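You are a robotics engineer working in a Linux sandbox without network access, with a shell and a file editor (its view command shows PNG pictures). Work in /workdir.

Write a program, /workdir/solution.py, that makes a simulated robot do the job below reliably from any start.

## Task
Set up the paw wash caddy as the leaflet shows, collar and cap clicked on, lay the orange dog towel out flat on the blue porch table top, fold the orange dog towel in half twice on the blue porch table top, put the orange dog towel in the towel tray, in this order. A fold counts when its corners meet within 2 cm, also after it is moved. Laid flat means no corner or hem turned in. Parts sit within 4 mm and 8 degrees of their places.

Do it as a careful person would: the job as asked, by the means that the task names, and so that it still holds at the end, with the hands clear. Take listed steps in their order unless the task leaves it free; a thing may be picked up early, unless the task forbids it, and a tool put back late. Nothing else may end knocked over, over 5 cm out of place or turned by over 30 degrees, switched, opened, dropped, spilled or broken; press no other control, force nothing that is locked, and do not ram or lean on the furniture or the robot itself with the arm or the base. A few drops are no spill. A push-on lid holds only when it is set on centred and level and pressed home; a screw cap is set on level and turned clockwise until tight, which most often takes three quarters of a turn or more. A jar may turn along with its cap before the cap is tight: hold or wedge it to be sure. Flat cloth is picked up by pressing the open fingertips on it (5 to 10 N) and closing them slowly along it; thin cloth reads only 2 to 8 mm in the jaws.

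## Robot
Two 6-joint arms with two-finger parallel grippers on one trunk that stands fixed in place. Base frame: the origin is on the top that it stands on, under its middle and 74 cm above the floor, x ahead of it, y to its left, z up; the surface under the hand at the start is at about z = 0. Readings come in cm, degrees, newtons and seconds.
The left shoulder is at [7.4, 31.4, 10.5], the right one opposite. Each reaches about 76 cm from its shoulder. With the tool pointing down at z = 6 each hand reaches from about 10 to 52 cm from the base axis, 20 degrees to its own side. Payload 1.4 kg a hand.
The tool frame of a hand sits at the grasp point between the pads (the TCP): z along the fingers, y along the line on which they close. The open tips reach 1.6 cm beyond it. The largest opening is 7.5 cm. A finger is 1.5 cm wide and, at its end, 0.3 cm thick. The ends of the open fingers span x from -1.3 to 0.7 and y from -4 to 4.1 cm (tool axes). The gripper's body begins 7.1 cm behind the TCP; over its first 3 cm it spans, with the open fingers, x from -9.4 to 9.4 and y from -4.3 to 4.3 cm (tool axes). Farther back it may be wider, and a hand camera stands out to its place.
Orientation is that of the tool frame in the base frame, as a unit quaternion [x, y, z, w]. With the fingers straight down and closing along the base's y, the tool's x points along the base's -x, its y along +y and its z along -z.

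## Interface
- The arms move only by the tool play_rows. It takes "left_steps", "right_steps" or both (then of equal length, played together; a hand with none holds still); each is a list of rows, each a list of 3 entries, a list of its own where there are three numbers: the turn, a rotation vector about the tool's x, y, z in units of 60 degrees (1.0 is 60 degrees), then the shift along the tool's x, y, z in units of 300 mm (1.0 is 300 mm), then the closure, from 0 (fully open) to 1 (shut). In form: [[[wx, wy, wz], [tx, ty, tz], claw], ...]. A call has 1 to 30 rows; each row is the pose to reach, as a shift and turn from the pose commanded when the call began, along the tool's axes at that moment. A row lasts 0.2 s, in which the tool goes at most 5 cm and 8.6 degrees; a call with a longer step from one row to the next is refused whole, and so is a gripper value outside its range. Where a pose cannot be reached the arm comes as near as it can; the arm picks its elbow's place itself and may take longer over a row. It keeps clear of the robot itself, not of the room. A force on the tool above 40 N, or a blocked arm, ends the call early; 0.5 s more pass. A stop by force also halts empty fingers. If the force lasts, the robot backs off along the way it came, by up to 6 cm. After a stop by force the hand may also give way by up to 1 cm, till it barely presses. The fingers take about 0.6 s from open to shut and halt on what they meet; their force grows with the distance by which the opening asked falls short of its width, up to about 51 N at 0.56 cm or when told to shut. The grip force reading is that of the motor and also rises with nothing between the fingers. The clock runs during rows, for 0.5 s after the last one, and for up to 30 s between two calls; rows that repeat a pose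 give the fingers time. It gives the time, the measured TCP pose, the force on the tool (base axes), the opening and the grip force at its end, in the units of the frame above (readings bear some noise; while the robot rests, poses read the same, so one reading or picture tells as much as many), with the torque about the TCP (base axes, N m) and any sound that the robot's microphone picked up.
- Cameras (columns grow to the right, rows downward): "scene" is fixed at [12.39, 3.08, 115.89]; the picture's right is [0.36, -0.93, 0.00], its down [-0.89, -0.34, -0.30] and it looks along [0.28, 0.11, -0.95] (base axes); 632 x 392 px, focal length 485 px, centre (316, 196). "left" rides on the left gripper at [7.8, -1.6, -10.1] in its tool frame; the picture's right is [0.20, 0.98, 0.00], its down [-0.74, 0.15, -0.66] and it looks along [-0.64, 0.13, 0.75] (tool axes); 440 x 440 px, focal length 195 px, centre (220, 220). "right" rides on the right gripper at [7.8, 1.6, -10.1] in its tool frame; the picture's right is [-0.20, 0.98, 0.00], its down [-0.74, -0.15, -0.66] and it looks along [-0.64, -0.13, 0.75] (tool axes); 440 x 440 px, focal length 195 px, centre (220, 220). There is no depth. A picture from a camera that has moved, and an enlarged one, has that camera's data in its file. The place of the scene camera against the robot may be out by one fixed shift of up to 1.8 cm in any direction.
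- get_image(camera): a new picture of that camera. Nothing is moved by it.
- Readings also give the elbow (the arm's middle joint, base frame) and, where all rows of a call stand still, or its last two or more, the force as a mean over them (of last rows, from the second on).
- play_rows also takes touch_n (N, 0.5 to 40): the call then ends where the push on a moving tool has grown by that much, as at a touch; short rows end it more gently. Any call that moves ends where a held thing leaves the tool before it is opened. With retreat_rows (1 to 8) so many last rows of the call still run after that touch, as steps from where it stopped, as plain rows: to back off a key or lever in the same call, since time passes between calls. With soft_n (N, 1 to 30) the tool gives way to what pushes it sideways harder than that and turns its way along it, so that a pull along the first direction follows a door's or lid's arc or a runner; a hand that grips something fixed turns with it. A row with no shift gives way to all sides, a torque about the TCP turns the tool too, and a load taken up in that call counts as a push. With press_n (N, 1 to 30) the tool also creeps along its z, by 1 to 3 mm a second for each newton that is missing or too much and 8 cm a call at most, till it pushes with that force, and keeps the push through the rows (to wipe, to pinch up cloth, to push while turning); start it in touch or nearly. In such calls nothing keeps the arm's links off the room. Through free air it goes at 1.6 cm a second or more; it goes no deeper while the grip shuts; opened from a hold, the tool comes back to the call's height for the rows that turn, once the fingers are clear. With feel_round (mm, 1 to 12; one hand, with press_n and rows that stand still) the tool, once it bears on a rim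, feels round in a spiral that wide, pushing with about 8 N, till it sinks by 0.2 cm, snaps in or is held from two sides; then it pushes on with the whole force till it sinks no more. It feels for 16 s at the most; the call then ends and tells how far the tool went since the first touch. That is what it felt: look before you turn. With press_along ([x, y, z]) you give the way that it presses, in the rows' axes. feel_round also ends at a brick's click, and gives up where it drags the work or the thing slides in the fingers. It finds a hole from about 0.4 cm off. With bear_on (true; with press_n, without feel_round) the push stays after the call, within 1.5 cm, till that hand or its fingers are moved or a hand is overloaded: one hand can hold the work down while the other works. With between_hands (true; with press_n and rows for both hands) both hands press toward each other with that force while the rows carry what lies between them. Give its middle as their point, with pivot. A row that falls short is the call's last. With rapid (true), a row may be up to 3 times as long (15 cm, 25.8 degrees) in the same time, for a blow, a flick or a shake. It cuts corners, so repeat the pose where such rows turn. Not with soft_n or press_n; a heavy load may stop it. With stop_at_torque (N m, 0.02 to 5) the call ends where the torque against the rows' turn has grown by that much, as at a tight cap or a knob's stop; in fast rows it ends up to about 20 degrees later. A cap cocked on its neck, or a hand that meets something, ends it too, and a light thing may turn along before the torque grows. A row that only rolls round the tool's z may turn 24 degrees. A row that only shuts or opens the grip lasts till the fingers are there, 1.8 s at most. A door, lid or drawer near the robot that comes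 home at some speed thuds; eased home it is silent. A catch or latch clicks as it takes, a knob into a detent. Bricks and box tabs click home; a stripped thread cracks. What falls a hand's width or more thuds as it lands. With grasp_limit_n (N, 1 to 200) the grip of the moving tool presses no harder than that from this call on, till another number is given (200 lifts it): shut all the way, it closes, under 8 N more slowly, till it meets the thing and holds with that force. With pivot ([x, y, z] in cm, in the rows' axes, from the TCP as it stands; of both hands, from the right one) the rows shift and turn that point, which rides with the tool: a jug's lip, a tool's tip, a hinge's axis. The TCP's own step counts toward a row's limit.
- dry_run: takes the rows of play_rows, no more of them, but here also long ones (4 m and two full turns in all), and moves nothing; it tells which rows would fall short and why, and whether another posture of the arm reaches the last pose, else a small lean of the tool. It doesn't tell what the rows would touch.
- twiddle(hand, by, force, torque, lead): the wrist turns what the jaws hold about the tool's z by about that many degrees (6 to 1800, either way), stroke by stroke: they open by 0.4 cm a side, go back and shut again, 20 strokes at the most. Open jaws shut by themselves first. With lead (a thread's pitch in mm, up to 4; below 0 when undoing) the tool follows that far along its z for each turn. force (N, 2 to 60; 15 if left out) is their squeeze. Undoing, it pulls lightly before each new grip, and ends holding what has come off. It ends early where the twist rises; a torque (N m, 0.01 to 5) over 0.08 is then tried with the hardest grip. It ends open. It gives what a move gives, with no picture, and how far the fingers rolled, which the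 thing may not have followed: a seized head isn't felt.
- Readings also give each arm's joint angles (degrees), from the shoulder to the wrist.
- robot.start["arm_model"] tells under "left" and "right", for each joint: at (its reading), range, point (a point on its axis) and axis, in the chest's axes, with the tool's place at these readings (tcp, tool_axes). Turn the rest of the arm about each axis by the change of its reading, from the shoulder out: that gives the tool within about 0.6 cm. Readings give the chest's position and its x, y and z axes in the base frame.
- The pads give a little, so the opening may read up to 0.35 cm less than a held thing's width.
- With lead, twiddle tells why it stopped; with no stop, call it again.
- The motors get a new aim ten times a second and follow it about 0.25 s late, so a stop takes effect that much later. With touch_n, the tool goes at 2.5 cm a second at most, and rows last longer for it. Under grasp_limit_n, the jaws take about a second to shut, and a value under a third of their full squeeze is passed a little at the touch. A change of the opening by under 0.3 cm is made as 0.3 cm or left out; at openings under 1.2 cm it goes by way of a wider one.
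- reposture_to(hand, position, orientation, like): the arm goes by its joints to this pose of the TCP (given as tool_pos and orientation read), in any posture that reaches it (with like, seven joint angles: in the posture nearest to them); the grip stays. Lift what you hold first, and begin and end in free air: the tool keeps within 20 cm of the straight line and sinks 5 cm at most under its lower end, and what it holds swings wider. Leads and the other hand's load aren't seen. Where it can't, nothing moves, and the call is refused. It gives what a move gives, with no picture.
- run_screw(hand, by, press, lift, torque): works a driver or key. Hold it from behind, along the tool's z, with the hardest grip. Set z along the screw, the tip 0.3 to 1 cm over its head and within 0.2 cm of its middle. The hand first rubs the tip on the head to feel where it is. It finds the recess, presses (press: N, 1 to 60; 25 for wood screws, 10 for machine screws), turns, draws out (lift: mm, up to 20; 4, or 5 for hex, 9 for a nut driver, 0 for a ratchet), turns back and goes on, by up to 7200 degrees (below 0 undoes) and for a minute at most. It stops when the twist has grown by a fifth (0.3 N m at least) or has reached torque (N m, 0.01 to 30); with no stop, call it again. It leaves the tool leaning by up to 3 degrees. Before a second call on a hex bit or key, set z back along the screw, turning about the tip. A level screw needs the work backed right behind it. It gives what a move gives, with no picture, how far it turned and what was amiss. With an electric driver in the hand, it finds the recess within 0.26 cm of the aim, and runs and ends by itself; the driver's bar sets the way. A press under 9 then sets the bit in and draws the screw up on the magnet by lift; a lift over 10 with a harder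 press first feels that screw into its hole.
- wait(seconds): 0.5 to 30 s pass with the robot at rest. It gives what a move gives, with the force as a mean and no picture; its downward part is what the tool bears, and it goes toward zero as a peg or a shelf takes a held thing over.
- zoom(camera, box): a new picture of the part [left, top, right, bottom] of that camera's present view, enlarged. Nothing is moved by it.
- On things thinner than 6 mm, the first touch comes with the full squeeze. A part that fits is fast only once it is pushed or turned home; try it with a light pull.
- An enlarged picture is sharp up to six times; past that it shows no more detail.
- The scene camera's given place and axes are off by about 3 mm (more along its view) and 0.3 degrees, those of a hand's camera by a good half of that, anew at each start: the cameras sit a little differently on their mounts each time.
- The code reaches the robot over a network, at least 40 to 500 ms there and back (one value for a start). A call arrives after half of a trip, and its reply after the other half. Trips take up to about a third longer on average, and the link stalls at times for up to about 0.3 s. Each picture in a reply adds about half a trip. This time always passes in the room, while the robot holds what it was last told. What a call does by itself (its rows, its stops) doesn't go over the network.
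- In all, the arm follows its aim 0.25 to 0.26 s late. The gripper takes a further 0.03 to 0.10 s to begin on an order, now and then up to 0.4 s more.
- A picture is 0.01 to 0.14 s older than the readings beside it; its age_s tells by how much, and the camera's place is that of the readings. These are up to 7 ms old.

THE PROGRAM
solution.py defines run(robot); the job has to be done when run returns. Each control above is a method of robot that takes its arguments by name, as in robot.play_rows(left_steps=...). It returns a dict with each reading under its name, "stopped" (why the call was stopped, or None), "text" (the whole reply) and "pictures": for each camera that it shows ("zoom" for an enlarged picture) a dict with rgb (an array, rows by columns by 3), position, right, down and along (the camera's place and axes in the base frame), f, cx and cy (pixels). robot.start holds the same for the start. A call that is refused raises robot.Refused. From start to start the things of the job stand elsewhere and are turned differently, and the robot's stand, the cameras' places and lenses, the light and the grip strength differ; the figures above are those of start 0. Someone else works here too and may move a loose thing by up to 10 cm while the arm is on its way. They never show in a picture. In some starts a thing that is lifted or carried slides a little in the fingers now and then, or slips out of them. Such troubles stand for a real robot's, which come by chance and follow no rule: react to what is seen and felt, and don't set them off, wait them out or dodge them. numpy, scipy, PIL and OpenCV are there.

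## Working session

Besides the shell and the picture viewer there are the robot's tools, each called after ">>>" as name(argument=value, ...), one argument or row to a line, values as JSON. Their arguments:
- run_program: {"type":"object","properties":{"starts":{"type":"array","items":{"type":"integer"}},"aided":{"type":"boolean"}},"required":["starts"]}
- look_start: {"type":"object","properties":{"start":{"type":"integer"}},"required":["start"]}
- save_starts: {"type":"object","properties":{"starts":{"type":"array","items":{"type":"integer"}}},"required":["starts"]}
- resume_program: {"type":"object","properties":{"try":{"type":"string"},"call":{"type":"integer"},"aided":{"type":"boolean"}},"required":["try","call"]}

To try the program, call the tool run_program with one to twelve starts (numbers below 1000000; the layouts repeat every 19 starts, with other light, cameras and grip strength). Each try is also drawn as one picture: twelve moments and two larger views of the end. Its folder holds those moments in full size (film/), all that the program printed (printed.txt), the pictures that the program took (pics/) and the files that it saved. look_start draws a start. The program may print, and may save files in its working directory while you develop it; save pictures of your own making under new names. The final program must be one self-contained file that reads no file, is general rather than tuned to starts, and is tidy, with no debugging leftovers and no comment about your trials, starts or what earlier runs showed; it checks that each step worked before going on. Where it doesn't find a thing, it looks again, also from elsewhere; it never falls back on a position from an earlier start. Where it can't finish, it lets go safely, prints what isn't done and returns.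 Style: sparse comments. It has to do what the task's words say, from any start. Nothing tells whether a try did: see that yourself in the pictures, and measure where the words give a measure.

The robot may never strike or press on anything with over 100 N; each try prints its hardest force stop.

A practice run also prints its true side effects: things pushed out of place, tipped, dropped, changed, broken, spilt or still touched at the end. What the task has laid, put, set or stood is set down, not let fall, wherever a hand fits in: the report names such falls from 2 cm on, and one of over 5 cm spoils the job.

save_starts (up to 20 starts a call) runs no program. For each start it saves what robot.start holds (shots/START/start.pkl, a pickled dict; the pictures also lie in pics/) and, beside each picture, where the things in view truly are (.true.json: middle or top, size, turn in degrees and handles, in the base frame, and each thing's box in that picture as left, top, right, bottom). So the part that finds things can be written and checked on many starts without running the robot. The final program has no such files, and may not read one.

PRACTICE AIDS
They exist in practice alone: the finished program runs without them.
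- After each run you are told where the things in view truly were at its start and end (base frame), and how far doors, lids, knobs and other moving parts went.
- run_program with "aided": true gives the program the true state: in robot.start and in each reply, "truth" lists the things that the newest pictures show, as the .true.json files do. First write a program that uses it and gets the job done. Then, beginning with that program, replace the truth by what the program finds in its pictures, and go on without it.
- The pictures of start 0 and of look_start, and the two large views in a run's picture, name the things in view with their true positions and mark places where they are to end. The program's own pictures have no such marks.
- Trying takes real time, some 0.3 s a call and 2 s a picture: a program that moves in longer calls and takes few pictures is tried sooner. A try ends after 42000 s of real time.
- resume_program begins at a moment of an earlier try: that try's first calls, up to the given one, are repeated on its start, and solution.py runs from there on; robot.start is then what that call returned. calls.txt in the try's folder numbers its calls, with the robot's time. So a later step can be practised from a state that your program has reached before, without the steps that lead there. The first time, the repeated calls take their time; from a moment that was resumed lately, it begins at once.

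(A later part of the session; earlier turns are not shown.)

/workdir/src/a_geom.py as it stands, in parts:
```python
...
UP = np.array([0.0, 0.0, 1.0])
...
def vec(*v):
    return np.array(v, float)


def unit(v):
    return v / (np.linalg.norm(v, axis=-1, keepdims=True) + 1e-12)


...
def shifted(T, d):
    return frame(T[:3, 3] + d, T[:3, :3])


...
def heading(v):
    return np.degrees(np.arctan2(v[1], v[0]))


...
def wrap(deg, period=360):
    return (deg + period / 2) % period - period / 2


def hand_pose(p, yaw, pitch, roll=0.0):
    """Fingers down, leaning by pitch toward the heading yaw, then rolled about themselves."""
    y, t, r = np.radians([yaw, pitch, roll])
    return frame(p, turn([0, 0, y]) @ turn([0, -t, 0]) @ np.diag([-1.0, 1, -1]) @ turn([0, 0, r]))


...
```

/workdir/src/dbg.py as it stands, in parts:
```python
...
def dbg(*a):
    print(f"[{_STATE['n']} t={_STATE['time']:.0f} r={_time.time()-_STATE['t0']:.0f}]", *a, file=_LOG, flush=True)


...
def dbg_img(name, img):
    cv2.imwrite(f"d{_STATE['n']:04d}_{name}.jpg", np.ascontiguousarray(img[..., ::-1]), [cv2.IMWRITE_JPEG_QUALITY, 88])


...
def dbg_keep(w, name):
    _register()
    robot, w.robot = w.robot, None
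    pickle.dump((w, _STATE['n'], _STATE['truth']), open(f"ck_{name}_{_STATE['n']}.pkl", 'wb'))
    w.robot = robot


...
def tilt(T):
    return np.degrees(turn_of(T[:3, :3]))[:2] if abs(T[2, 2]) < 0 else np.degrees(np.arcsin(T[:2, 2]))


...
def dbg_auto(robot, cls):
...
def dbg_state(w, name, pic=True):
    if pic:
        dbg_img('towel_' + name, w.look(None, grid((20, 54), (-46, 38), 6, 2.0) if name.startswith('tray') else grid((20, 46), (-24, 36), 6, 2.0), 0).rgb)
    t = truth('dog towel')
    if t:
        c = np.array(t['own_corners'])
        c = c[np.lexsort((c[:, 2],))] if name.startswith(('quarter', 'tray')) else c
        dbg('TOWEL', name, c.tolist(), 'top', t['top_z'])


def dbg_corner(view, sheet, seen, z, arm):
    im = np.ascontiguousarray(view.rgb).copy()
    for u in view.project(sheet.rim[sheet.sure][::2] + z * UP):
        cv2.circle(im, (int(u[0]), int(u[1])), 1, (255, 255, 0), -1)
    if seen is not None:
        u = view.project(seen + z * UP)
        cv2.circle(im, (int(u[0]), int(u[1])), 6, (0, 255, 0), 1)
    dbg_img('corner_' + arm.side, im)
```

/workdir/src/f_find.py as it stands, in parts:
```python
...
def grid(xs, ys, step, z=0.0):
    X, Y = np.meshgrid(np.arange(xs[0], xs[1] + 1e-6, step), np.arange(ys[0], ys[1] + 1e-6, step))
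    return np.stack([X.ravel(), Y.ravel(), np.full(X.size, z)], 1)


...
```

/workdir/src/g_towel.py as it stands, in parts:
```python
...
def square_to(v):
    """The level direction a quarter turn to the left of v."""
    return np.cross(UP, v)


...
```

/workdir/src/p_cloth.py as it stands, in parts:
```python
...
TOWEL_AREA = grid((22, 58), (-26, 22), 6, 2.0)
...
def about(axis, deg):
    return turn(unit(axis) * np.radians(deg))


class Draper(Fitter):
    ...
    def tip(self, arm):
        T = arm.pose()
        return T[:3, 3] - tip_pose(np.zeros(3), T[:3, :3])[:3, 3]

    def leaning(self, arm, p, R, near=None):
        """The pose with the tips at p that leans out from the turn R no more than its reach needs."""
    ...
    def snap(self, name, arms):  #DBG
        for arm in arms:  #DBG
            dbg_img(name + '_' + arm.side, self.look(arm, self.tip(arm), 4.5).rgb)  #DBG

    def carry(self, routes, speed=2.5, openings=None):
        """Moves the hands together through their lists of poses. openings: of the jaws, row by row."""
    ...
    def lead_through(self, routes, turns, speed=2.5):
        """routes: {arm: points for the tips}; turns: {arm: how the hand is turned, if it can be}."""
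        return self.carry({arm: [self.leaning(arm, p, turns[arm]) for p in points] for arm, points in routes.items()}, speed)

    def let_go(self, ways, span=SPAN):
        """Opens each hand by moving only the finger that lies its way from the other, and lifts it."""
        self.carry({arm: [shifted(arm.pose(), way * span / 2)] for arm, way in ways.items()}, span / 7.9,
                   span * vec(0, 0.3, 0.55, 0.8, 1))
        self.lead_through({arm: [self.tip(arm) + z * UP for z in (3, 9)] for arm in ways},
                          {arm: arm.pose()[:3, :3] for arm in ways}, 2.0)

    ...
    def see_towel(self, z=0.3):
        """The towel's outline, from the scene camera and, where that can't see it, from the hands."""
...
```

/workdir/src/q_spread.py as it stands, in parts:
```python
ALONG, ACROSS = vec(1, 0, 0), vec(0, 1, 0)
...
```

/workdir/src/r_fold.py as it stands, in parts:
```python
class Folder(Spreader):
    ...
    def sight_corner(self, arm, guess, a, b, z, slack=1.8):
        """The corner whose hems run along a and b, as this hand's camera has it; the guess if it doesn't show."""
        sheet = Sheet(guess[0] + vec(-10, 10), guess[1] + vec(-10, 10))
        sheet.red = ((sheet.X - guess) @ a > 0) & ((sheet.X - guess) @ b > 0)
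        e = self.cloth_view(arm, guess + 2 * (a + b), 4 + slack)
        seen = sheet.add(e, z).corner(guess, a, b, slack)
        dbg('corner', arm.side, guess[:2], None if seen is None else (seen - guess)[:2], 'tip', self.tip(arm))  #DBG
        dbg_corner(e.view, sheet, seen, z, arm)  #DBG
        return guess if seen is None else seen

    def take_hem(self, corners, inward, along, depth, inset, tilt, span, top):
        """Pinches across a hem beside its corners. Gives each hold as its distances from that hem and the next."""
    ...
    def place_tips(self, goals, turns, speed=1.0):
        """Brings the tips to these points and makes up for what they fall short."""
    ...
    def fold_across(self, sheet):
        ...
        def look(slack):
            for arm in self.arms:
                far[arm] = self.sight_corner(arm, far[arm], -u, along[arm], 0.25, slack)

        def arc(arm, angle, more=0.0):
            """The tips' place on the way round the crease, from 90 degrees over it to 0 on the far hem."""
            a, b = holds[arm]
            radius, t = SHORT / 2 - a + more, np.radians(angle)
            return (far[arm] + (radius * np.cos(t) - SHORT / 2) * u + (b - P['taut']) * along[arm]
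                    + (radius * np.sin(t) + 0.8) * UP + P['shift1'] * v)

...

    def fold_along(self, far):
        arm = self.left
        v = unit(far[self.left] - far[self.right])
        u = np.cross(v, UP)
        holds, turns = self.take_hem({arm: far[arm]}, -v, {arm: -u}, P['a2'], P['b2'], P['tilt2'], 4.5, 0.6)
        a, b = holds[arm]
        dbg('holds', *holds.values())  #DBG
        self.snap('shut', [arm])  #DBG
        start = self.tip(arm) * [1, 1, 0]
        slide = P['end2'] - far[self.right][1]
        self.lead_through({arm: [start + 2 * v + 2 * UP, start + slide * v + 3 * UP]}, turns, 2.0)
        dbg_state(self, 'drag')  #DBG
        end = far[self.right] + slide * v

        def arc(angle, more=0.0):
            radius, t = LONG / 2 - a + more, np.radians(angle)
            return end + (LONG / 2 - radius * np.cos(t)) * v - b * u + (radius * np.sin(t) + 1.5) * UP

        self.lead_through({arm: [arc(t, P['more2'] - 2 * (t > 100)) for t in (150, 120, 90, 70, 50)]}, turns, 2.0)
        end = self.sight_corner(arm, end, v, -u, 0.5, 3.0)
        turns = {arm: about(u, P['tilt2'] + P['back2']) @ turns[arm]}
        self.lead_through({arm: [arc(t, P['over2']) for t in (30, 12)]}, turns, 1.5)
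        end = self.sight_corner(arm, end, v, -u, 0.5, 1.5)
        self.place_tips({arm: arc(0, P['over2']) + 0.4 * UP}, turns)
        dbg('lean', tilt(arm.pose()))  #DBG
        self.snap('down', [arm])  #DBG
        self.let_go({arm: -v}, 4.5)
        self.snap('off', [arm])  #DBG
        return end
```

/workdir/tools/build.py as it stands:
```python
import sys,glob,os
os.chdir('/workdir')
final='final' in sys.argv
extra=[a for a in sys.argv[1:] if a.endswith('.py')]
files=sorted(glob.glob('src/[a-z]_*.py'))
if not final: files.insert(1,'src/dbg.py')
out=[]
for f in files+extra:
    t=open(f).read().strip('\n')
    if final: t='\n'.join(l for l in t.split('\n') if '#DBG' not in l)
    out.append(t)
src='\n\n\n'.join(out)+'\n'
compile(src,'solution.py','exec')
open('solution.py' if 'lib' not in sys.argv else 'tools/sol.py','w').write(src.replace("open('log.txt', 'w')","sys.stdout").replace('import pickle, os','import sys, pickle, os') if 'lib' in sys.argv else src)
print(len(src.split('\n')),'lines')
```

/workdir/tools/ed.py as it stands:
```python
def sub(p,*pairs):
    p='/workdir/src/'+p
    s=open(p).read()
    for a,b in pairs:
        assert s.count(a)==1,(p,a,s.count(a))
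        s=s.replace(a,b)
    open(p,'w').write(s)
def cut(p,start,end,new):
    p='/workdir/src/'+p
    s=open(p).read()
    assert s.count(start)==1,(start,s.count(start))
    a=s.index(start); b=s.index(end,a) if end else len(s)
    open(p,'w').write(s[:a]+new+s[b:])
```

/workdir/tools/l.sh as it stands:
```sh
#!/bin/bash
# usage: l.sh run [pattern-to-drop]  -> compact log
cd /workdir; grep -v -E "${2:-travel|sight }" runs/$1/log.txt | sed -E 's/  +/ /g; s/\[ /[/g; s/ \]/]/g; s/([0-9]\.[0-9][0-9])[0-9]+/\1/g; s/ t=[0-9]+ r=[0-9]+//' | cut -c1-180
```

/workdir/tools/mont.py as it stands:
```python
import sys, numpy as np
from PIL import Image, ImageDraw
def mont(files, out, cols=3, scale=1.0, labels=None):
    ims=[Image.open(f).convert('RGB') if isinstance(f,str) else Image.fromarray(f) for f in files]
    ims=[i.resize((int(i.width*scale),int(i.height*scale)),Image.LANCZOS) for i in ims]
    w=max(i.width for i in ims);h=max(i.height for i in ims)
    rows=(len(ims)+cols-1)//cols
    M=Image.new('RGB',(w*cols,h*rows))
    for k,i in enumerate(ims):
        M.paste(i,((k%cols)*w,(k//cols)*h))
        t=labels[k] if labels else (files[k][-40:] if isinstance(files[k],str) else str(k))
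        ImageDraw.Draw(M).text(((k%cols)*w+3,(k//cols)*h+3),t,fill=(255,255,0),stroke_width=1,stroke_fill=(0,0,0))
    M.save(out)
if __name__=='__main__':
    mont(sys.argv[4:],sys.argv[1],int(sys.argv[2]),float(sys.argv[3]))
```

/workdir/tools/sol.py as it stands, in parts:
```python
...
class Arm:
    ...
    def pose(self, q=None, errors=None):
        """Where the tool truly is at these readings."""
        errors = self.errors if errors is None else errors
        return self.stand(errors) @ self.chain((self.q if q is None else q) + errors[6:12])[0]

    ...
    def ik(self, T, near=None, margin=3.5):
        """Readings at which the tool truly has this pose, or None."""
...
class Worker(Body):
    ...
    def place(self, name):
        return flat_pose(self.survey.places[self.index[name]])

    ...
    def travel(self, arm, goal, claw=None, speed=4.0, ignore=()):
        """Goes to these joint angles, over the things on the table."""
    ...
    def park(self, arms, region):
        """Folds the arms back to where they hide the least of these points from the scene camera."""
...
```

View /workdir/v/a.png

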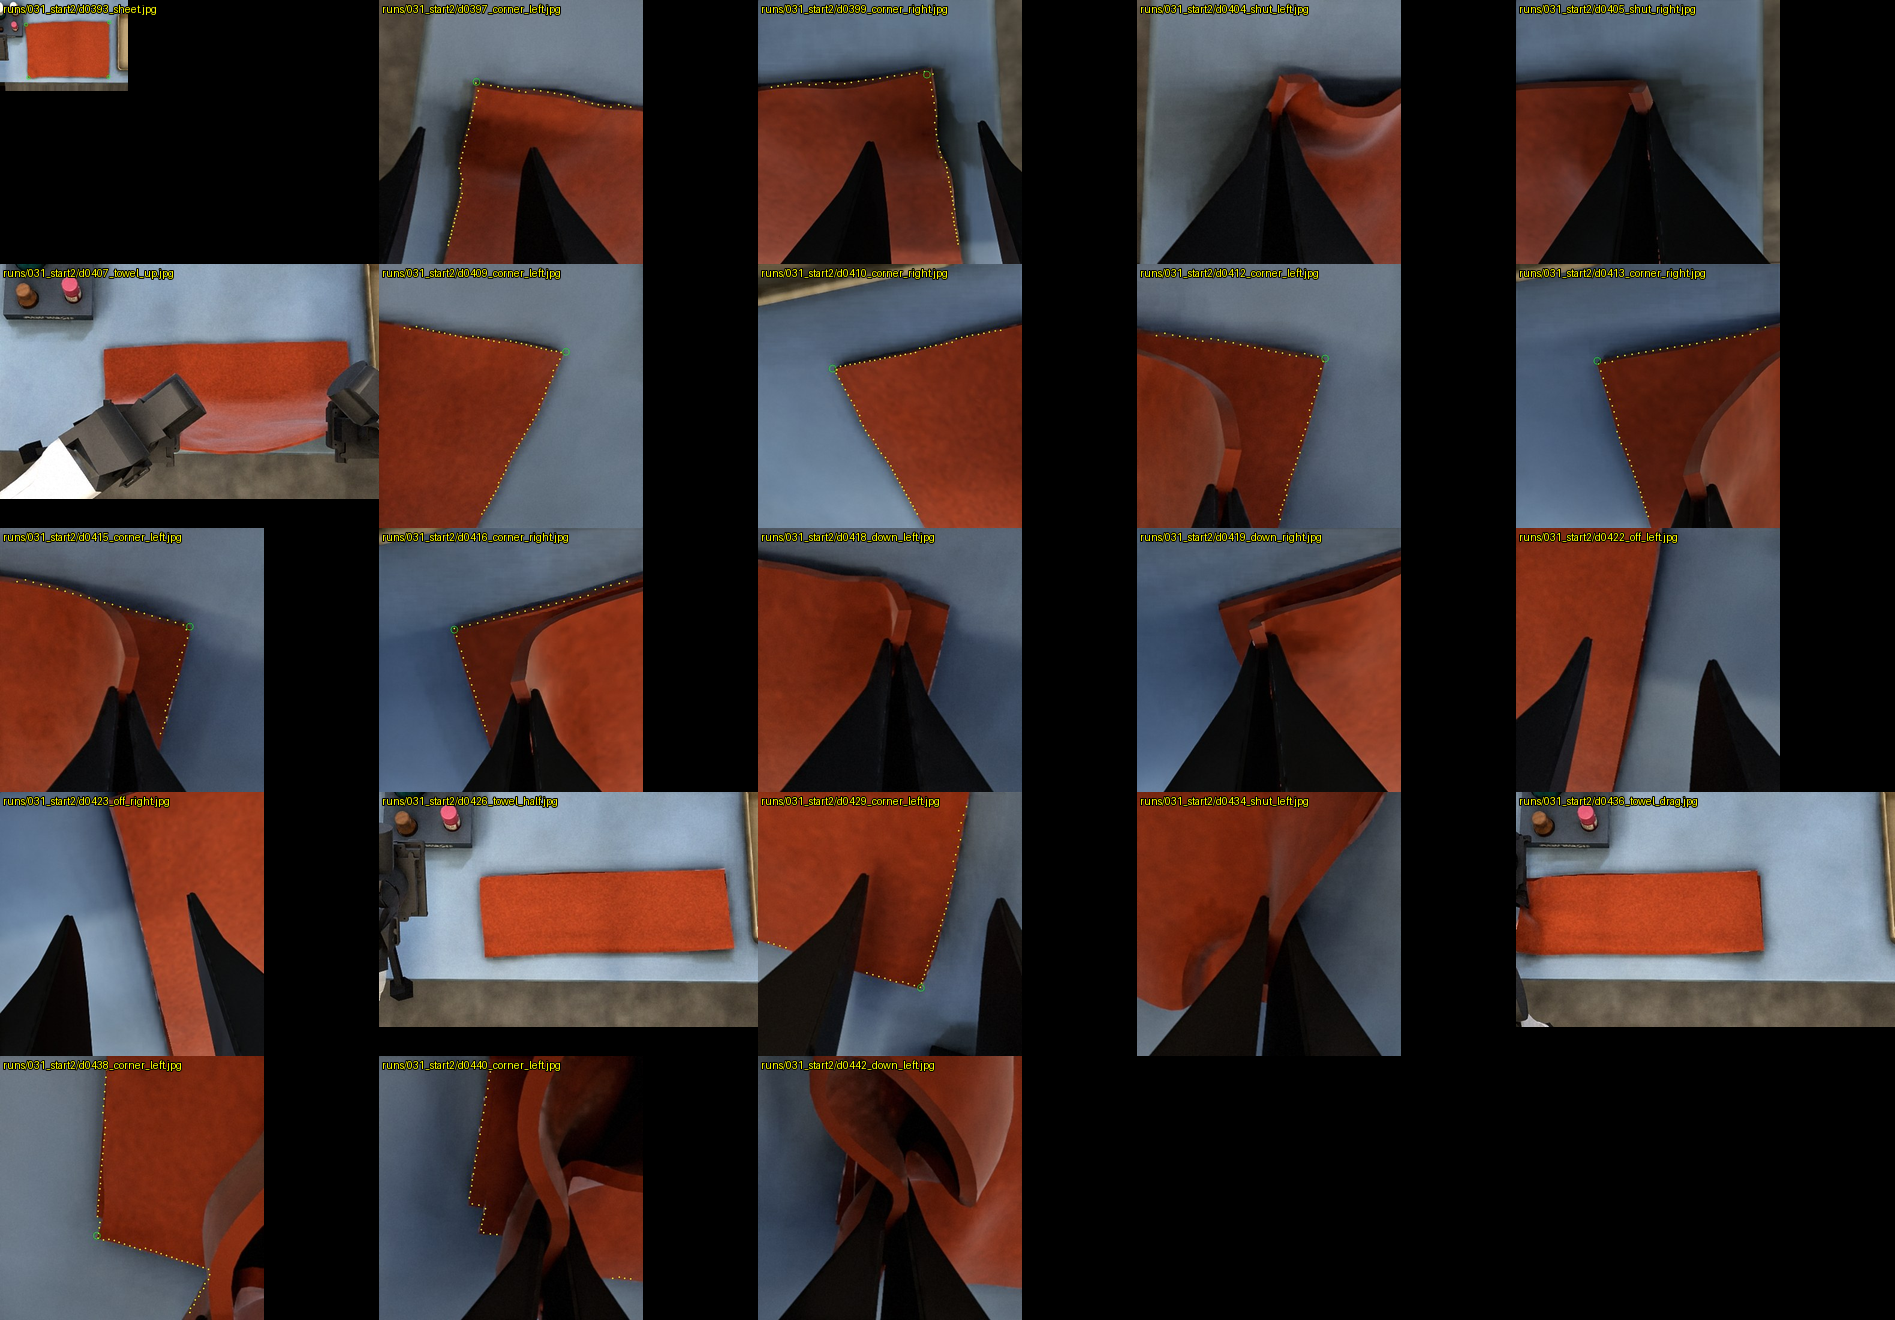

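```bash
cd /workdir
python3 - <<'EOF'
import sys; sys.path.insert(0,'tools')
from ed import *
sub('p_cloth.py',("""        self.carry({arm: [shifted(arm.pose(), way * span / 2)] for arm, way in ways.items()}, span / 7.9,
                   span * vec(0, 0.3, 0.55, 0.8, 1))
""","""        aside = {arm: [self.leaning(arm, self.tip(arm) + way * span / 2, arm.pose()[:3, :3])] for arm, way in ways.items()}
        self.carry(aside, span / 7.9, span * vec(0, 0.3, 0.55, 0.8, 1))
"""))
sub('r_fold.py',("""        self.lead_through({arm: [arc(t, P['more2'] - 2 * (t > 100)) for t in (150, 120, 90, 70, 50)]}, turns, 2.0)
""","""        side = lambda: dbg_img('side', self.look(self.right, grid((24, 38), (-6, 16), 7, 1.0).tolist() + [self.tip(arm)], 1).rgb)  #DBG
        self.travel(self.right, self.right.ik(hand_pose(vec(30, -22, 8), 75, 40)))  #DBG
        self.lead_through({arm: [arc(t, P['more2'] - 2 * (t > 100)) for t in (150, 120, 90)]}, turns, 2.0)
        side()  #DBG
        self.lead_through({arm: [arc(t, P['more2']) for t in (70, 50)]}, turns, 2.0)
        side()  #DBG
"""),
("""        end = self.sight_corner(arm, end, v, -u, 0.5, 1.5)
""","""        side()  #DBG
        end = self.sight_corner(arm, end, v, -u, 0.5, 1.5)
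"""),
("""        self.snap('down', [arm])  #DBG
""","""        side()  #DBG
"""),
("""        self.snap('off', [arm])  #DBG
""","""        side()  #DBG
"""))
EOF
cat > /tmp/exp.py <<'EOF'
P=dict(a1=2.4,b1=2.4,tilt1=6.5,taut=0.4,H=17.5,reach=16,shift1=0,more1=0.3,over1=0.3,back1=10,
       a2=2.8,b2=6.3,tilt2=11,end2=-4,more2=0,over2=0.3,back2=10)
def run(robot):
    w=dbg_auto(robot,Folder)
    w.end=w.fold_along(w.far)
    w.park(w.arms,TOWEL_AREA); dbg_state(w,'quarter'); dbg_keep(w,'quarter')
EOF
python3 tools/build.py /tmp/exp.py
```

```text
2212 lines
```

>>> resume_program(
  try="031_start2",
  call=426,
  aided=true,
)

```text
start 2: the program ran to its end; ended at 704 s after 27 calls; force stops 0; side effects: none; picture: runs/032_start2/film.png
truly, at the start (base frame, cm): paw washer middle [25.9, 12.1, 4.1], turned 2.0 degrees; paw soap middle [31.5, 32.7, 5.0], turned 131.0 degrees; paw balm stick middle [37.3, 16.5, 3.8], turned 30.0 degrees; mud brush middle [45.9, 17.1, 3.5], turned 145.0 degrees; bristle liner middle [24.3, 31.6, 4.5], turned 85.0 degrees; splash collar middle [53.5, 45.2, 1.4], turned 125.0 degrees; balm cap middle [40.5, 58.3, 1.1], turned -74.0 degrees; orange dog towel middle [39.3, -4.0, 2.3], its own corners [[42.2, -6.6, 0.4], [51.3, -1.4, 0.3], [44.8, -5.9, 2.0], [25.8, -17.2, 1.2]], 27% lying open; blue porch table top top [57.5, 0.0, 0.0], turned -180.0 degrees; tray top [40.0, -35.0, 0.4], turned -90.0 degrees; towel tray middle [40.0, -35.0, 1.5], turned -90.0 degrees; paw wash caddy middle [50.0, 29.5, 1.5], turned -90.0 degrees
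truly, at the end (base frame, cm): paw washer middle [53.1, 32.8, 4.6], turned 42.0 degrees; paw soap middle [54.1, 25.2, 5.5], turned 119.0 degrees; paw balm stick middle [46.1, 25.2, 4.3], turned 47.0 degrees; mud brush middle [45.4, 33.0, 4.0], turned 167.0 degrees; bristle liner middle [53.0, 32.8, 5.4], turned 48.0 degrees; splash collar middle [53.1, 32.8, 8.9], turned 110.0 degrees; balm cap middle [46.1, 25.2, 7.5], turned -120.0 degrees; orange dog towel middle [30.3, 5.2, 1.3], its own corners [[35.5, -7.0, 0.3], [36.0, -4.4, 2.1], [35.6, -4.0, 0.3], [36.4, -3.6, 0.9]], 28% lying open; blue porch table top top [57.5, 0.0, 0.0], turned -180.0 degrees; tray top [40.0, -35.0, 0.4], turned -90.0 degrees; paw wash caddy middle [50.0, 29.5, 1.5], turned -90.0 degrees; towel tray middle [40.0, -35.0, 1.5], turned -90.0 degrees
```

```bash
cd /workdir; R=$(ls runs | tail -1); tools/l.sh $R; python3 tools/mont.py v/a.png 4 0.8 runs/$R/d*{side,quarter}*.jpg; tail -1 runs/$R/log.txt | cut -c1-40
```

```text
[426] resumed 031_start2/ck_half_426.pkl 0.0
[429] corner left [37.35 20.7] [0.89 0.12] tip [30.69 20.1 2.02]
[431] pressed [-0.64 0.13 0.84 12.8]
[432] shut [-0.63 1.02 0.45 1.08 17.]
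[433] grip 0.43
[433] holds [2.65 6.93]
[436] TOWEL drag [[36.3, 36.1, 4.7], [36.3, 37.3, 1.6], [36.1, -4.2, 0.3], [36.6, -3.7, 1.6]] top 4.8
[442] corner left [38.18 -4.01] [-1. 0.19] tip [30.86 5.07 14.94]
[445] corner left [37.18 -3.82] None tip [30.13 -1.2 5.25]
[446] placed [0.03 0.06 -0.48]
[446] lean [1.07 7.73]
[453] TOWEL quarter [[35.5, -7.0, 0.3], [35.6, -4.0, 0.3], [36.4, -3.6, 0.9], [36.0, -4.4, 2.1]] top 4.4
[453 t=703 r=150] TOWEL quarter [[35.5, 
```

View /workdir/v/a.png

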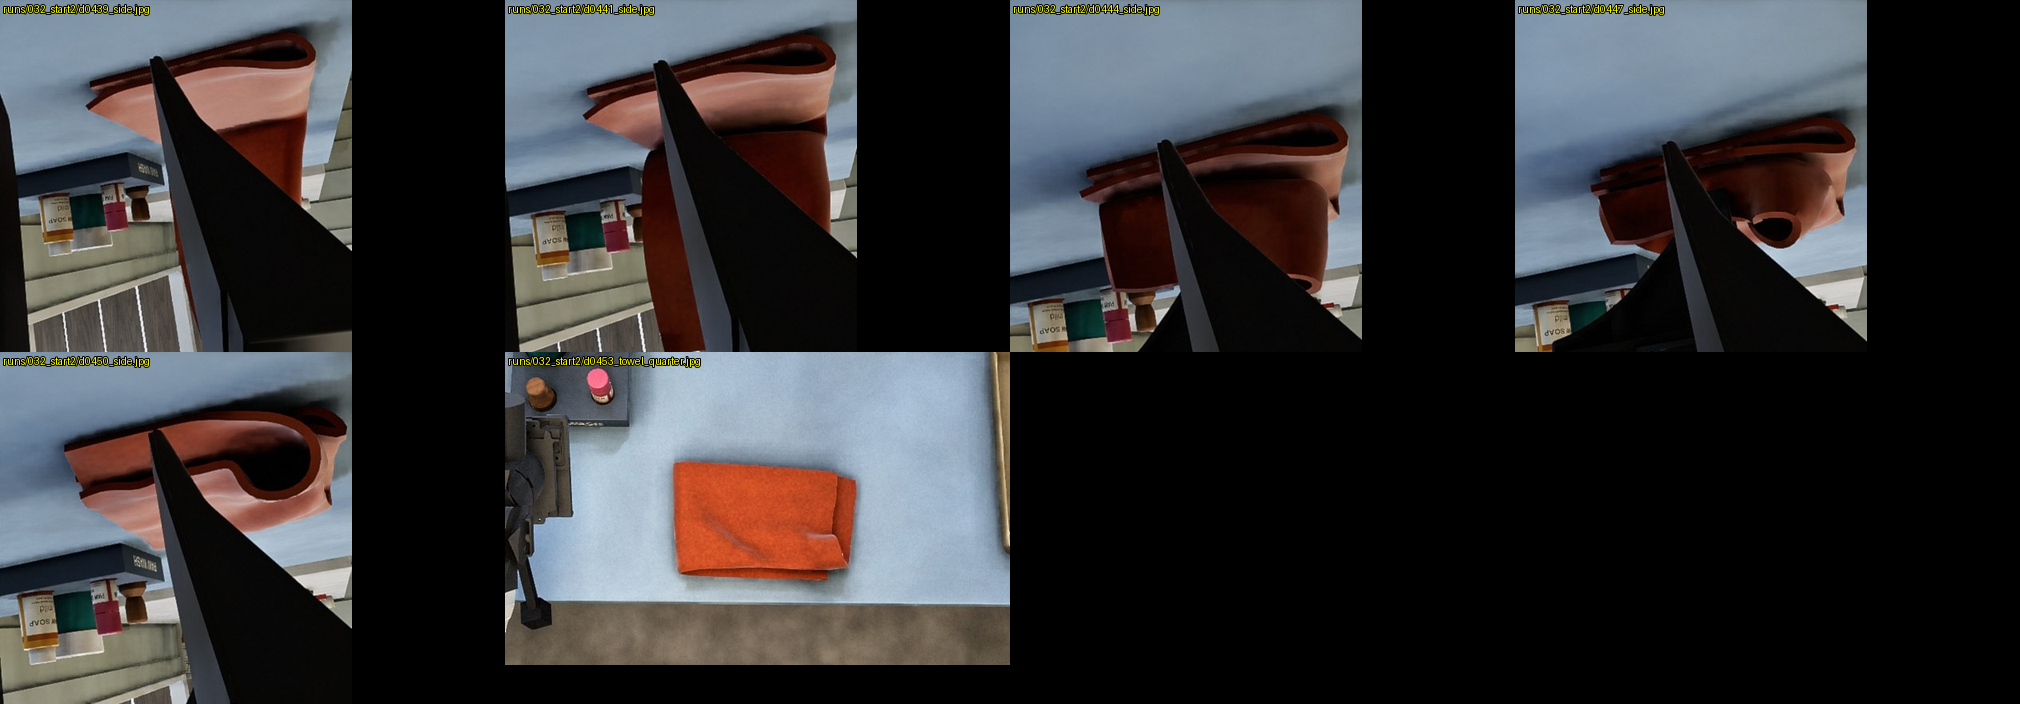

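```bash
cd /workdir; python3 - <<'EOF'
import sys; sys.path.insert(0,'tools')
from ed import *
cut('r_fold.py',"    def fold_along(",None,'''    def fold_along(self, far):
        arm = self.left
        v = unit(far[self.left] - far[self.right])
        u = np.cross(v, UP)
        holds, turns = self.take_hem({arm: far[arm]}, -v, {arm: -u}, P['a2'], P['b2'], P['tilt2'], P['span2'], 0.6)
        a, b = holds[arm]
        dbg('holds', *holds.values())  #DBG
        self.snap('shut', [arm])  #DBG
        dbg_state(self, 'shut', False)  #DBG
        start = self.tip(arm) * [1, 1, 0]
        slide = P['end2'] - far[self.right][1]
        self.lead_through({arm: [start + 2 * v + 2 * UP, start + slide * v + 3 * UP]}, turns, 2.0)
        end = self.sight_corner(None, far[self.right] + slide * v, v, -u, 0.6, 3.5)
        dbg_state(self, 'drag', False)  #DBG
        v = unit((self.tip(arm) - end + b * u) * [1, 1, 0])
        u = np.cross(v, UP)

        def route(steps):
            return {arm: [end + (a - P['over2'] + d) * v - b * u + (h + 1.9) * UP for d, h in steps]}

        side = lambda: dbg_img('side', self.look(self.right, grid((24, 38), (-6, 16), 7, 1.0).tolist() + [self.tip(arm)], 1).rgb[::-1, ::-1])  #DBG
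        self.travel(self.right, self.right.ik(hand_pose(vec(42, -20, 9), 100, 25)), 0.0)  #DBG
        self.lead_through(route(P['up2']), turns, 2.0)
        side()  #DBG
        end = self.sight_corner(arm, end, v, -u, 0.6, 2.0)
        turns = {arm: about(u, P['tilt2'] + P['back2']) @ turns[arm]}
        self.lead_through(route(P['down2']), turns, 1.5)
        side()  #DBG
        self.place_tips({arm: route([(0, 0)])[arm][0]}, turns)
        dbg('lean', tilt(arm.pose()))  #DBG
        side()  #DBG
        dbg_state(self, 'down', False)  #DBG
        self.let_go({arm: -v}, 4.5)
        side()  #DBG
        return end
''')
sub('r_fold.py',("dbg('corner', arm.side, guess[:2], None if seen is None else (seen - guess)[:2], 'tip', self.tip(arm))","dbg('corner', arm and arm.side, guess[:2], None if seen is None else (seen - guess)[:2], 'tip', arm and self.tip(arm))"))
sub('dbg.py',("dbg_img('corner_' + arm.side, im)","dbg_img('corner_' + (arm.side if arm else 'scene'), im)"),
("        c = c[np.lexsort((c[:, 2],))] if name.startswith(('quarter', 'tray')) else c\n",""))
EOF
cat > /tmp/exp.py <<'EOF'
P=dict(a1=2.4,b1=2.4,tilt1=6.5,taut=0.4,H=17.5,reach=16,shift1=0,more1=0.3,over1=0.3,back1=10,
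       a2=2.5,b2=4.0,tilt2=19,span2=3.6,end2=-4,over2=0.0,back2=10,up2=[(32,6),(25,12.5),(18,15.5),(12,13)],down2=[(7,9.3),(3,5.3),(1,2.5)])
def run(robot):
    w=dbg_auto(robot,Folder)
    w.end=w.fold_along(w.far)
    w.park(w.arms,TOWEL_AREA); dbg_state(w,'quarter'); dbg_keep(w,'quarter')
EOF
python3 tools/build.py /tmp/exp.py
cat > tools/s.sh <<'EOF'
#!/bin/bash
# usage: s.sh cols scale regex [run] -> compact log + montage of matching pictures
cd /workdir; R=${4:-$(ls runs | tail -1)}; echo $R; tools/l.sh $R; rm -f v/a.png; python3 tools/mont.py v/a.png $1 $2 $(ls runs/$R/d*.jpg | grep -E "$3")
EOF
chmod +x tools/s.sh
```

```text
2211 lines
```

>>> resume_program(
  try="031_start2",
  call=426,
  aided=true,
)

```text
start 2: the program ran to its end; ended at 705 s after 25 calls; force stops 0; side effects: none; picture: runs/033_start2/film.png
truly, at the start (base frame, cm): paw washer middle [25.9, 12.1, 4.1], turned 2.0 degrees; paw soap middle [31.5, 32.7, 5.0], turned 131.0 degrees; paw balm stick middle [37.3, 16.5, 3.8], turned 30.0 degrees; mud brush middle [45.9, 17.1, 3.5], turned 145.0 degrees; bristle liner middle [24.3, 31.6, 4.5], turned 85.0 degrees; splash collar middle [53.5, 45.2, 1.4], turned 125.0 degrees; balm cap middle [40.5, 58.3, 1.1], turned -74.0 degrees; orange dog towel middle [39.3, -4.0, 2.3], its own corners [[42.2, -6.6, 0.4], [51.3, -1.4, 0.3], [44.8, -5.9, 2.0], [25.8, -17.2, 1.2]], 27% lying open; blue porch table top top [57.5, 0.0, 0.0], turned -180.0 degrees; tray top [40.0, -35.0, 0.4], turned -90.0 degrees; towel tray middle [40.0, -35.0, 1.5], turned -90.0 degrees; paw wash caddy middle [50.0, 29.5, 1.5], turned -90.0 degrees
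truly, at the end (base frame, cm): paw washer middle [53.1, 32.8, 4.6], turned 42.0 degrees; paw soap middle [54.1, 25.2, 5.5], turned 119.0 degrees; paw balm stick middle [46.1, 25.2, 4.3], turned 47.0 degrees; mud brush middle [45.4, 33.0, 4.0], turned 167.0 degrees; bristle liner middle [53.0, 32.8, 5.4], turned 48.0 degrees; splash collar middle [53.1, 32.8, 8.9], turned 110.0 degrees; balm cap middle [46.1, 25.2, 7.5], turned -120.0 degrees; orange dog towel middle [32.8, 6.2, 1.2], its own corners [[39.8, -3.9, 1.5], [39.7, -1.7, 2.3], [39.2, -3.9, 0.3], [39.9, -3.3, 0.9]], 26% lying open; blue porch table top top [57.5, 0.0, 0.0], turned -180.0 degrees; tray top [40.0, -35.0, 0.4], turned -90.0 degrees; paw wash caddy middle [50.0, 29.5, 1.5], turned -90.0 degrees; towel tray middle [40.0, -35.0, 1.5], turned -90.0 degrees
```

```bash
cd /workdir; tools/s.sh 3 0.8 'side|quarter|shut'
```

```text
033_start2
[426] resumed 031_start2/ck_half_426.pkl 0.0
[429] corner left [37.35 20.7] [0.76 0.1] tip [33.02 19.89 1.84]
[431] pressed [-0.63 0.07 1.21 13.3]
[432] shut [-0.49 0.81 0.47 0.71 32.7]
[433] grip 0.56
[433] holds [2.4 4.63]
[434] TOWEL shut [[37.2, 19.4, 1.2], [36.5, 20.4, 0.6], [38.4, -20.6, 0.3], [39.1, -20.0, 1.6]] top 2.7
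[436] corner None [38.18 -4.01] [2.08 0.67] tip None
[436] TOWEL drag [[36.7, 36.4, 3.7], [36.5, 37.2, 2.0], [39.2, -3.9, 0.3], [39.8, -3.2, 1.6]] top 4.6
[440] corner left [40.25 -3.34] [-0.03 -0.3] tip [34.8 10.9 14.54]
[443] placed [0.06 -0.38 -0.38]
[444] placed [-0.03 -0.12 -0.19]
[444] lean [2.83 5.81]
[445] TOWEL down [[39.6, -2.0, 3.2], [39.1, -1.0, 3.4], [39.2, -4.0, 0.3], [39.9, -3.4, 1.0]] top 4.9
[451] TOWEL quarter [[39.8, -3.9, 1.5], [39.7, -1.7, 2.3], [39.2, -3.9, 0.3], [39.9, -3.3, 0.9]] top 4.2
```

View /workdir/v/a.png

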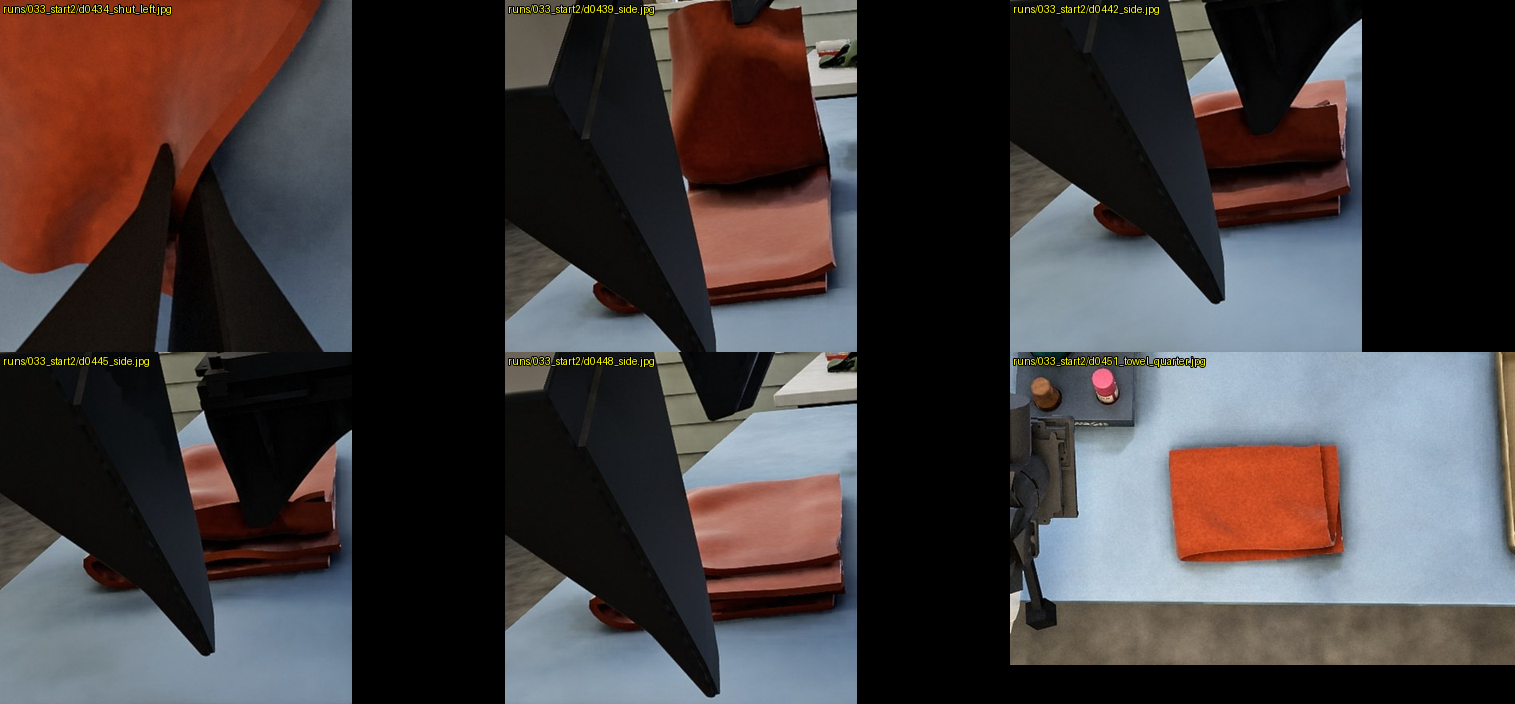

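```bash
cd /workdir
cat >> src/r_fold.py <<'EOF'

    def stow(self, end, v):
        """Takes the folded towel by its open end, turns it a quarter and lays it in the tray."""
        arm, u = self.right, np.cross(v, UP)
        holds, turns = self.take_hem({arm: end}, v, {arm: -u}, P['a3'], P['b3'], P['tilt3'], P['span3'], P['top3'])
        a, b = holds[arm]
        dbg('holds', *holds.values())  #DBG
        self.snap('shut', [arm])  #DBG
        dbg_state(self, 'shut', False)  #DBG
        tray = self.place('tray')
        w = tray[:3, 0] * np.sign(tray[0, 0])
        goal = tray[:3, 3] + (a - 9.3) * w + (b - 7) * square_to(w)
        start, swing = self.tip(arm) * [1, 1, 0], wrap(heading(w) - heading(v))
        side = lambda: dbg_img('side', self.look(self.left, self.tip(arm) + grid((-9, 9), (-9, 9), 9) - [0, 0, self.tip(arm)[2] / 2], 4).rgb[::-1, ::-1])  #DBG
        self.travel(self.left, self.left.ik(hand_pose(vec(47, 4, 12), -60, 45)), 0.0)  #DBG
        self.lead_through({arm: [start + 3 * UP, start - 2 * v + 12 * UP, start - 4 * v + P['hang'] * UP]}, turns, 2.0)
        dbg_state(self, 'hang', False)  #DBG
        side()  #DBG
        over = goal + 14 * w + P['hang'] * UP
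        here = self.tip(arm)
        self.carry({arm: [self.leaning(arm, here + t * (over - here), about(UP, t * swing) @ turns[arm]) for t in (0.25, 0.5, 0.75, 1)]}, 2.0)
        turns = {arm: about(UP, swing) @ turns[arm]}
        for steps in P['lay']:
            self.lead_through({arm: [goal + d * w + (h + 2.0) * UP for d, h in steps]}, turns, 1.5)
            side()  #DBG
            dbg_state(self, 'lay', False)  #DBG
        self.let_go({arm: -w}, P['span3'])
        side()  #DBG
EOF
grep -n "class Tray" -A12 src/d_caddy.py
cat > /tmp/exp.py <<'EOF'
P=dict(a1=2.4,b1=2.4,tilt1=6.5,taut=0.2,H=17.5,reach=16,shift1=-1.0,more1=0.3,over1=0.2,back1=10,
       a2=3.3,b2=4.0,tilt2=16,span2=4.4,end2=-4,over2=1.0,back2=10,up2=[(33,6),(26,12.5),(18,15.5),(12,13)],down2=[(7,9.3),(3,5.3),(1,2.5)],
       a3=5.0,b3=6.0,tilt3=25,span3=6.2,top3=1.4,hang=21,lay=[[(14,16)],[(11,13),(7,8)],[(3,3),(0,0)]])
def run(robot):
    w=dbg_auto(robot,Folder)
    s=w.see_towel()
    w.far=w.fold_across(s)
    w.park(w.arms,TOWEL_AREA); dbg_state(w,'half'); dbg_keep(w,'half')
    w.end=w.fold_along(w.far)
    w.park(w.arms,TOWEL_AREA); dbg_state(w,'quarter'); dbg_keep(w,'quarter')
    w.stow(w.end,ACROSS)
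    w.park(w.arms,TOWEL_AREA); dbg_state(w,'tray')
EOF
python3 tools/build.py /tmp/exp.py
```

```text
34:class Tray:
35-    """The tray as a landmark: its outline against the blue top."""
36-    name, half = 'tray', (14.0, 10.0)
37-
38-    def edges(self, eye):
39-        P, N = sides(self.half, 2.0, CADDY_TOP - 0.08)
40-        P[((eye - P) * N).sum(1) > 0, 2] = 0.3
41-        return P, N, np.ones(len(P), bool)
42-
43-    @staticmethod
44-    def tone(rgb):
45-        return rgb[..., 2] - rgb[..., 0]
46-
2245 lines
```

>>> resume_program(
  try="030_start2",
  call=390,
  aided=true,
)

```text
start 2: the program ran to its end; ended at 746 s after 88 calls; force stops 1, the hardest at 40 N; side effects: none; picture: runs/034_start2/film.png
truly, at the start (base frame, cm): paw washer middle [25.9, 12.1, 4.1], turned 2.0 degrees; paw soap middle [31.5, 32.7, 5.0], turned 131.0 degrees; paw balm stick middle [37.3, 16.5, 3.8], turned 30.0 degrees; mud brush middle [45.9, 17.1, 3.5], turned 145.0 degrees; bristle liner middle [24.3, 31.6, 4.5], turned 85.0 degrees; splash collar middle [53.5, 45.2, 1.4], turned 125.0 degrees; balm cap middle [40.5, 58.3, 1.1], turned -74.0 degrees; orange dog towel middle [39.3, -4.0, 2.3], its own corners [[42.2, -6.6, 0.4], [51.3, -1.4, 0.3], [44.8, -5.9, 2.0], [25.8, -17.2, 1.2]], 27% lying open; blue porch table top top [57.5, 0.0, 0.0], turned -180.0 degrees; tray top [40.0, -35.0, 0.4], turned -90.0 degrees; towel tray middle [40.0, -35.0, 1.5], turned -90.0 degrees; paw wash caddy middle [50.0, 29.5, 1.5], turned -90.0 degrees
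truly, at the end (base frame, cm): paw washer middle [53.1, 32.8, 4.6], turned 42.0 degrees; paw soap middle [54.1, 25.2, 5.5], turned 119.0 degrees; paw balm stick middle [46.1, 25.2, 4.3], turned 47.0 degrees; mud brush middle [45.4, 33.0, 4.0], turned 167.0 degrees; bristle liner middle [53.0, 32.8, 5.4], turned 48.0 degrees; splash collar middle [53.1, 32.8, 8.9], turned 110.0 degrees; balm cap middle [46.1, 25.2, 7.5], turned -120.0 degrees; orange dog towel middle [42.3, -35.8, 1.9], its own corners [[33.1, -44.1, 0.7], [34.1, -43.6, 2.0], [33.4, -39.4, 0.8], [33.2, -40.2, 1.1]], 28% lying open; blue porch table top top [57.5, 0.0, 0.0], turned -180.0 degrees; tray top [40.0, -35.0, 0.4], turned -90.0 degrees; towel tray middle [40.0, -35.0, 1.5], turned -90.0 degrees; paw wash caddy middle [50.0, 29.5, 1.5], turned -90.0 degrees
```

```bash
cd /workdir; tools/s.sh 4 0.7 'side|quarter|half|tray|shut_right'
```

```text
034_start2
[390] resumed 030_start2/ck_spread_390.pkl 0.0
[393] towel [[22.2, 19.3, 0.4], [48.7, 20.6, 0.3], [50.1, -21.1, 0.3], [22.5, -20.9, 0.3]] open 0.99 top 1.2
[397] corner left [22.45 19.77] [-0.12 0.08] tip [22.81 17.27 1.92]
[399] corner right [22.86 -20.53] [0.06 -0.12] tip [23.08 -18.23 1.95]
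[401] pressed [-0.28 0.02 0.42 13.4] [-0.29 -0.1 0.41 13.3]
[402] shut [-0.53 -0.03 0.43 0.28 11.3] [-0.77 -0.59 0.22 0.31 10.4]
[403] grip 0.25 0.31
[403] holds [2.12 2.37] [2.11 2.31]
[407] TOWEL up [[21.8, 17.7, 17.6], [36.7, 20.2, 0.3], [38.9, -21.1, 0.3], [22.5, -21.3, 18.4]] top 18.4
[409] corner left [38.36 19.89] [-1.03 0.88] tip [22.45 16.91 12.75]
[410] corner right [39.13 -21.51] [0.26 0.35] tip [23.19 -19. 12.79]
[412] corner left [37.33 20.77] [-0.12 0.01] tip [32.02 17.25 8.89]
[413] corner right [39.39 -21.16] [-0.2 -0.03] tip [34.01 -19.88 8.87]
[415] corner left [37.22 20.78] [-0.33 0.17] tip [35.11 17.42 3.71]
[416] corner right [39.2 -21.19] [-0.25 -0.04] tip [37.01 -19.93 3.74]
[417] placed [-0.01 0.12 -0.24] [-0.29 -0.34 -0.17]
[418] placed [-0.03 0.09 -0.15] [-0.26 -0.16 0.08]
[427] TOWEL half [[39.5, 18.7, 1.3], [37.9, 19.7, 0.3], [38.3, -20.8, 0.3], [38.4, -21.4, 1.6]] top 2.1
[430] corner left [36.89 20.95] None tip [32.63 19.67 1.95]
[432] pressed [-0.2 0.08 1.21 13.9]
[433] shut [-0.23 0.64 0.52 0.81 16.8]
[434] grip 0.53
[434] holds [3.21 4.19]
[435] TOWEL shut [[39.1, 18.7, 0.8], [37.2, 19.3, 0.3], [38.2, -20.8, 0.3], [38.2, -21.3, 1.6]] top 2.6
[437] corner None [38.11 -4.02] [0.33 -1.4] tip None
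[437] TOWEL drag [[38.6, 35.4, 1.9], [36.2, 36.0, 1.0], [38.0, -5.3, 0.3], [38.0, -5.8, 1.6]] top 4.4
[441] corner left [38.44 -5.42] [-0.01 -0.71] tip [33.34 8.7 14.77]
[444] placed [-0.05 -0.38 -0.67]
[445] placed [-0.08 -0.09 -0.47]
[445] lean [4.9 3.65]
[446] TOWEL down [[41.4, -5.8, 3.0], [39.4, -4.7, 3.0], [38.3, -6.3, 0.3], [38.4, -6.8, 1.5]] top 5.0
[447] reply play_rows None {'left hand out of reach, approached as far as the arm can': 'row 4 (row 4: the arm would meet the other arm; short by 0.6 cm and 1.0 degrees)'}
[453] TOWEL quarter [[41.4, -6.4, 0.4], [39.9, -5.0, 2.8], [38.2, -6.4, 0.3], [38.4, -6.9, 0.8]] top 4.5
[456] corner right [38.43 -6.13] None tip [32.34 -4.28 2.02]
[458] pressed [-0.02 -0.34 2.61 17.7]
[459] reply play_rows stopped in row 2 (right hand): the force on the tool passed its limit at 40 N (the readings are from after the stop); the commanded pose is now the measured o
[459] shut [0.06 -3.57 0.82 2.94 2.5]
[460] reply play_rows None {'stops so far': '1, the hardest at 40 N'}
[460] grip 0.87
[460] holds [4.66 6.02]
[461] TOWEL shut [[40.2, -7.7, 2.6], [39.3, -5.9, 4.5], [37.3, -7.3, 0.3], [37.0, -7.7, 1.2]] top 4.9
[462] reply play_rows None {'stops so far': '1, the hardest at 40 N'}
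[463] reply reposture_to None {'stops so far': '1, the hardest at 40 N'}
[464] reply play_rows None {'stops so far': '1, the hardest at 40 N'}
[464] TOWEL hang [[38.5, -14.0, 21.8], [39.8, -10.0, 23.4], [36.3, -12.3, 19.7], [36.2, -12.5, 20.4]] top 24.0
[466] reply play_rows None {'stops so far': '1, the hardest at 40 N'}
[467] reply play_rows None {'stops so far': '1, the hardest at 40 N'}
[468] TOWEL lay [[44.2, -41.7, 18.1], [47.1, -42.8, 19.6], [46.7, -39.7, 16.3], [46.2, -39.4, 17.2]] top 20.8
[469] reply play_rows None {'stops so far': '1, the hardest at 40 N'}
[470] TOWEL lay [[37.6, -42.2, 10.2], [39.8, -42.6, 11.3], [39.9, -39.8, 8.5], [39.4, -39.5, 9.5]] top 13.1
[471] reply play_rows None {'stops so far': '1, the hardest at 40 N'}
[472] TOWEL lay [[33.3, -43.7, 3.2], [35.2, -43.2, 5.6], [33.8, -39.3, 1.7], [33.2, -38.9, 2.4]] top 6.0
[473] reply play_rows None {'stops so far': '1, the hardest at 40 N'}
[474] reply play_rows None {'stops so far': '1, the hardest at 40 N'}
[476] reply play_rows None {'stops so far': '1, the hardest at 40 N'}
[477] reply play_rows None {'stops so far': '1, the hardest at 40 N'}
[478] TOWEL tray [[33.1, -44.1, 0.7], [34.1, -43.6, 2.0], [33.4, -39.4, 0.8], [33.2, -40.2, 1.1]] top 5.3
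```

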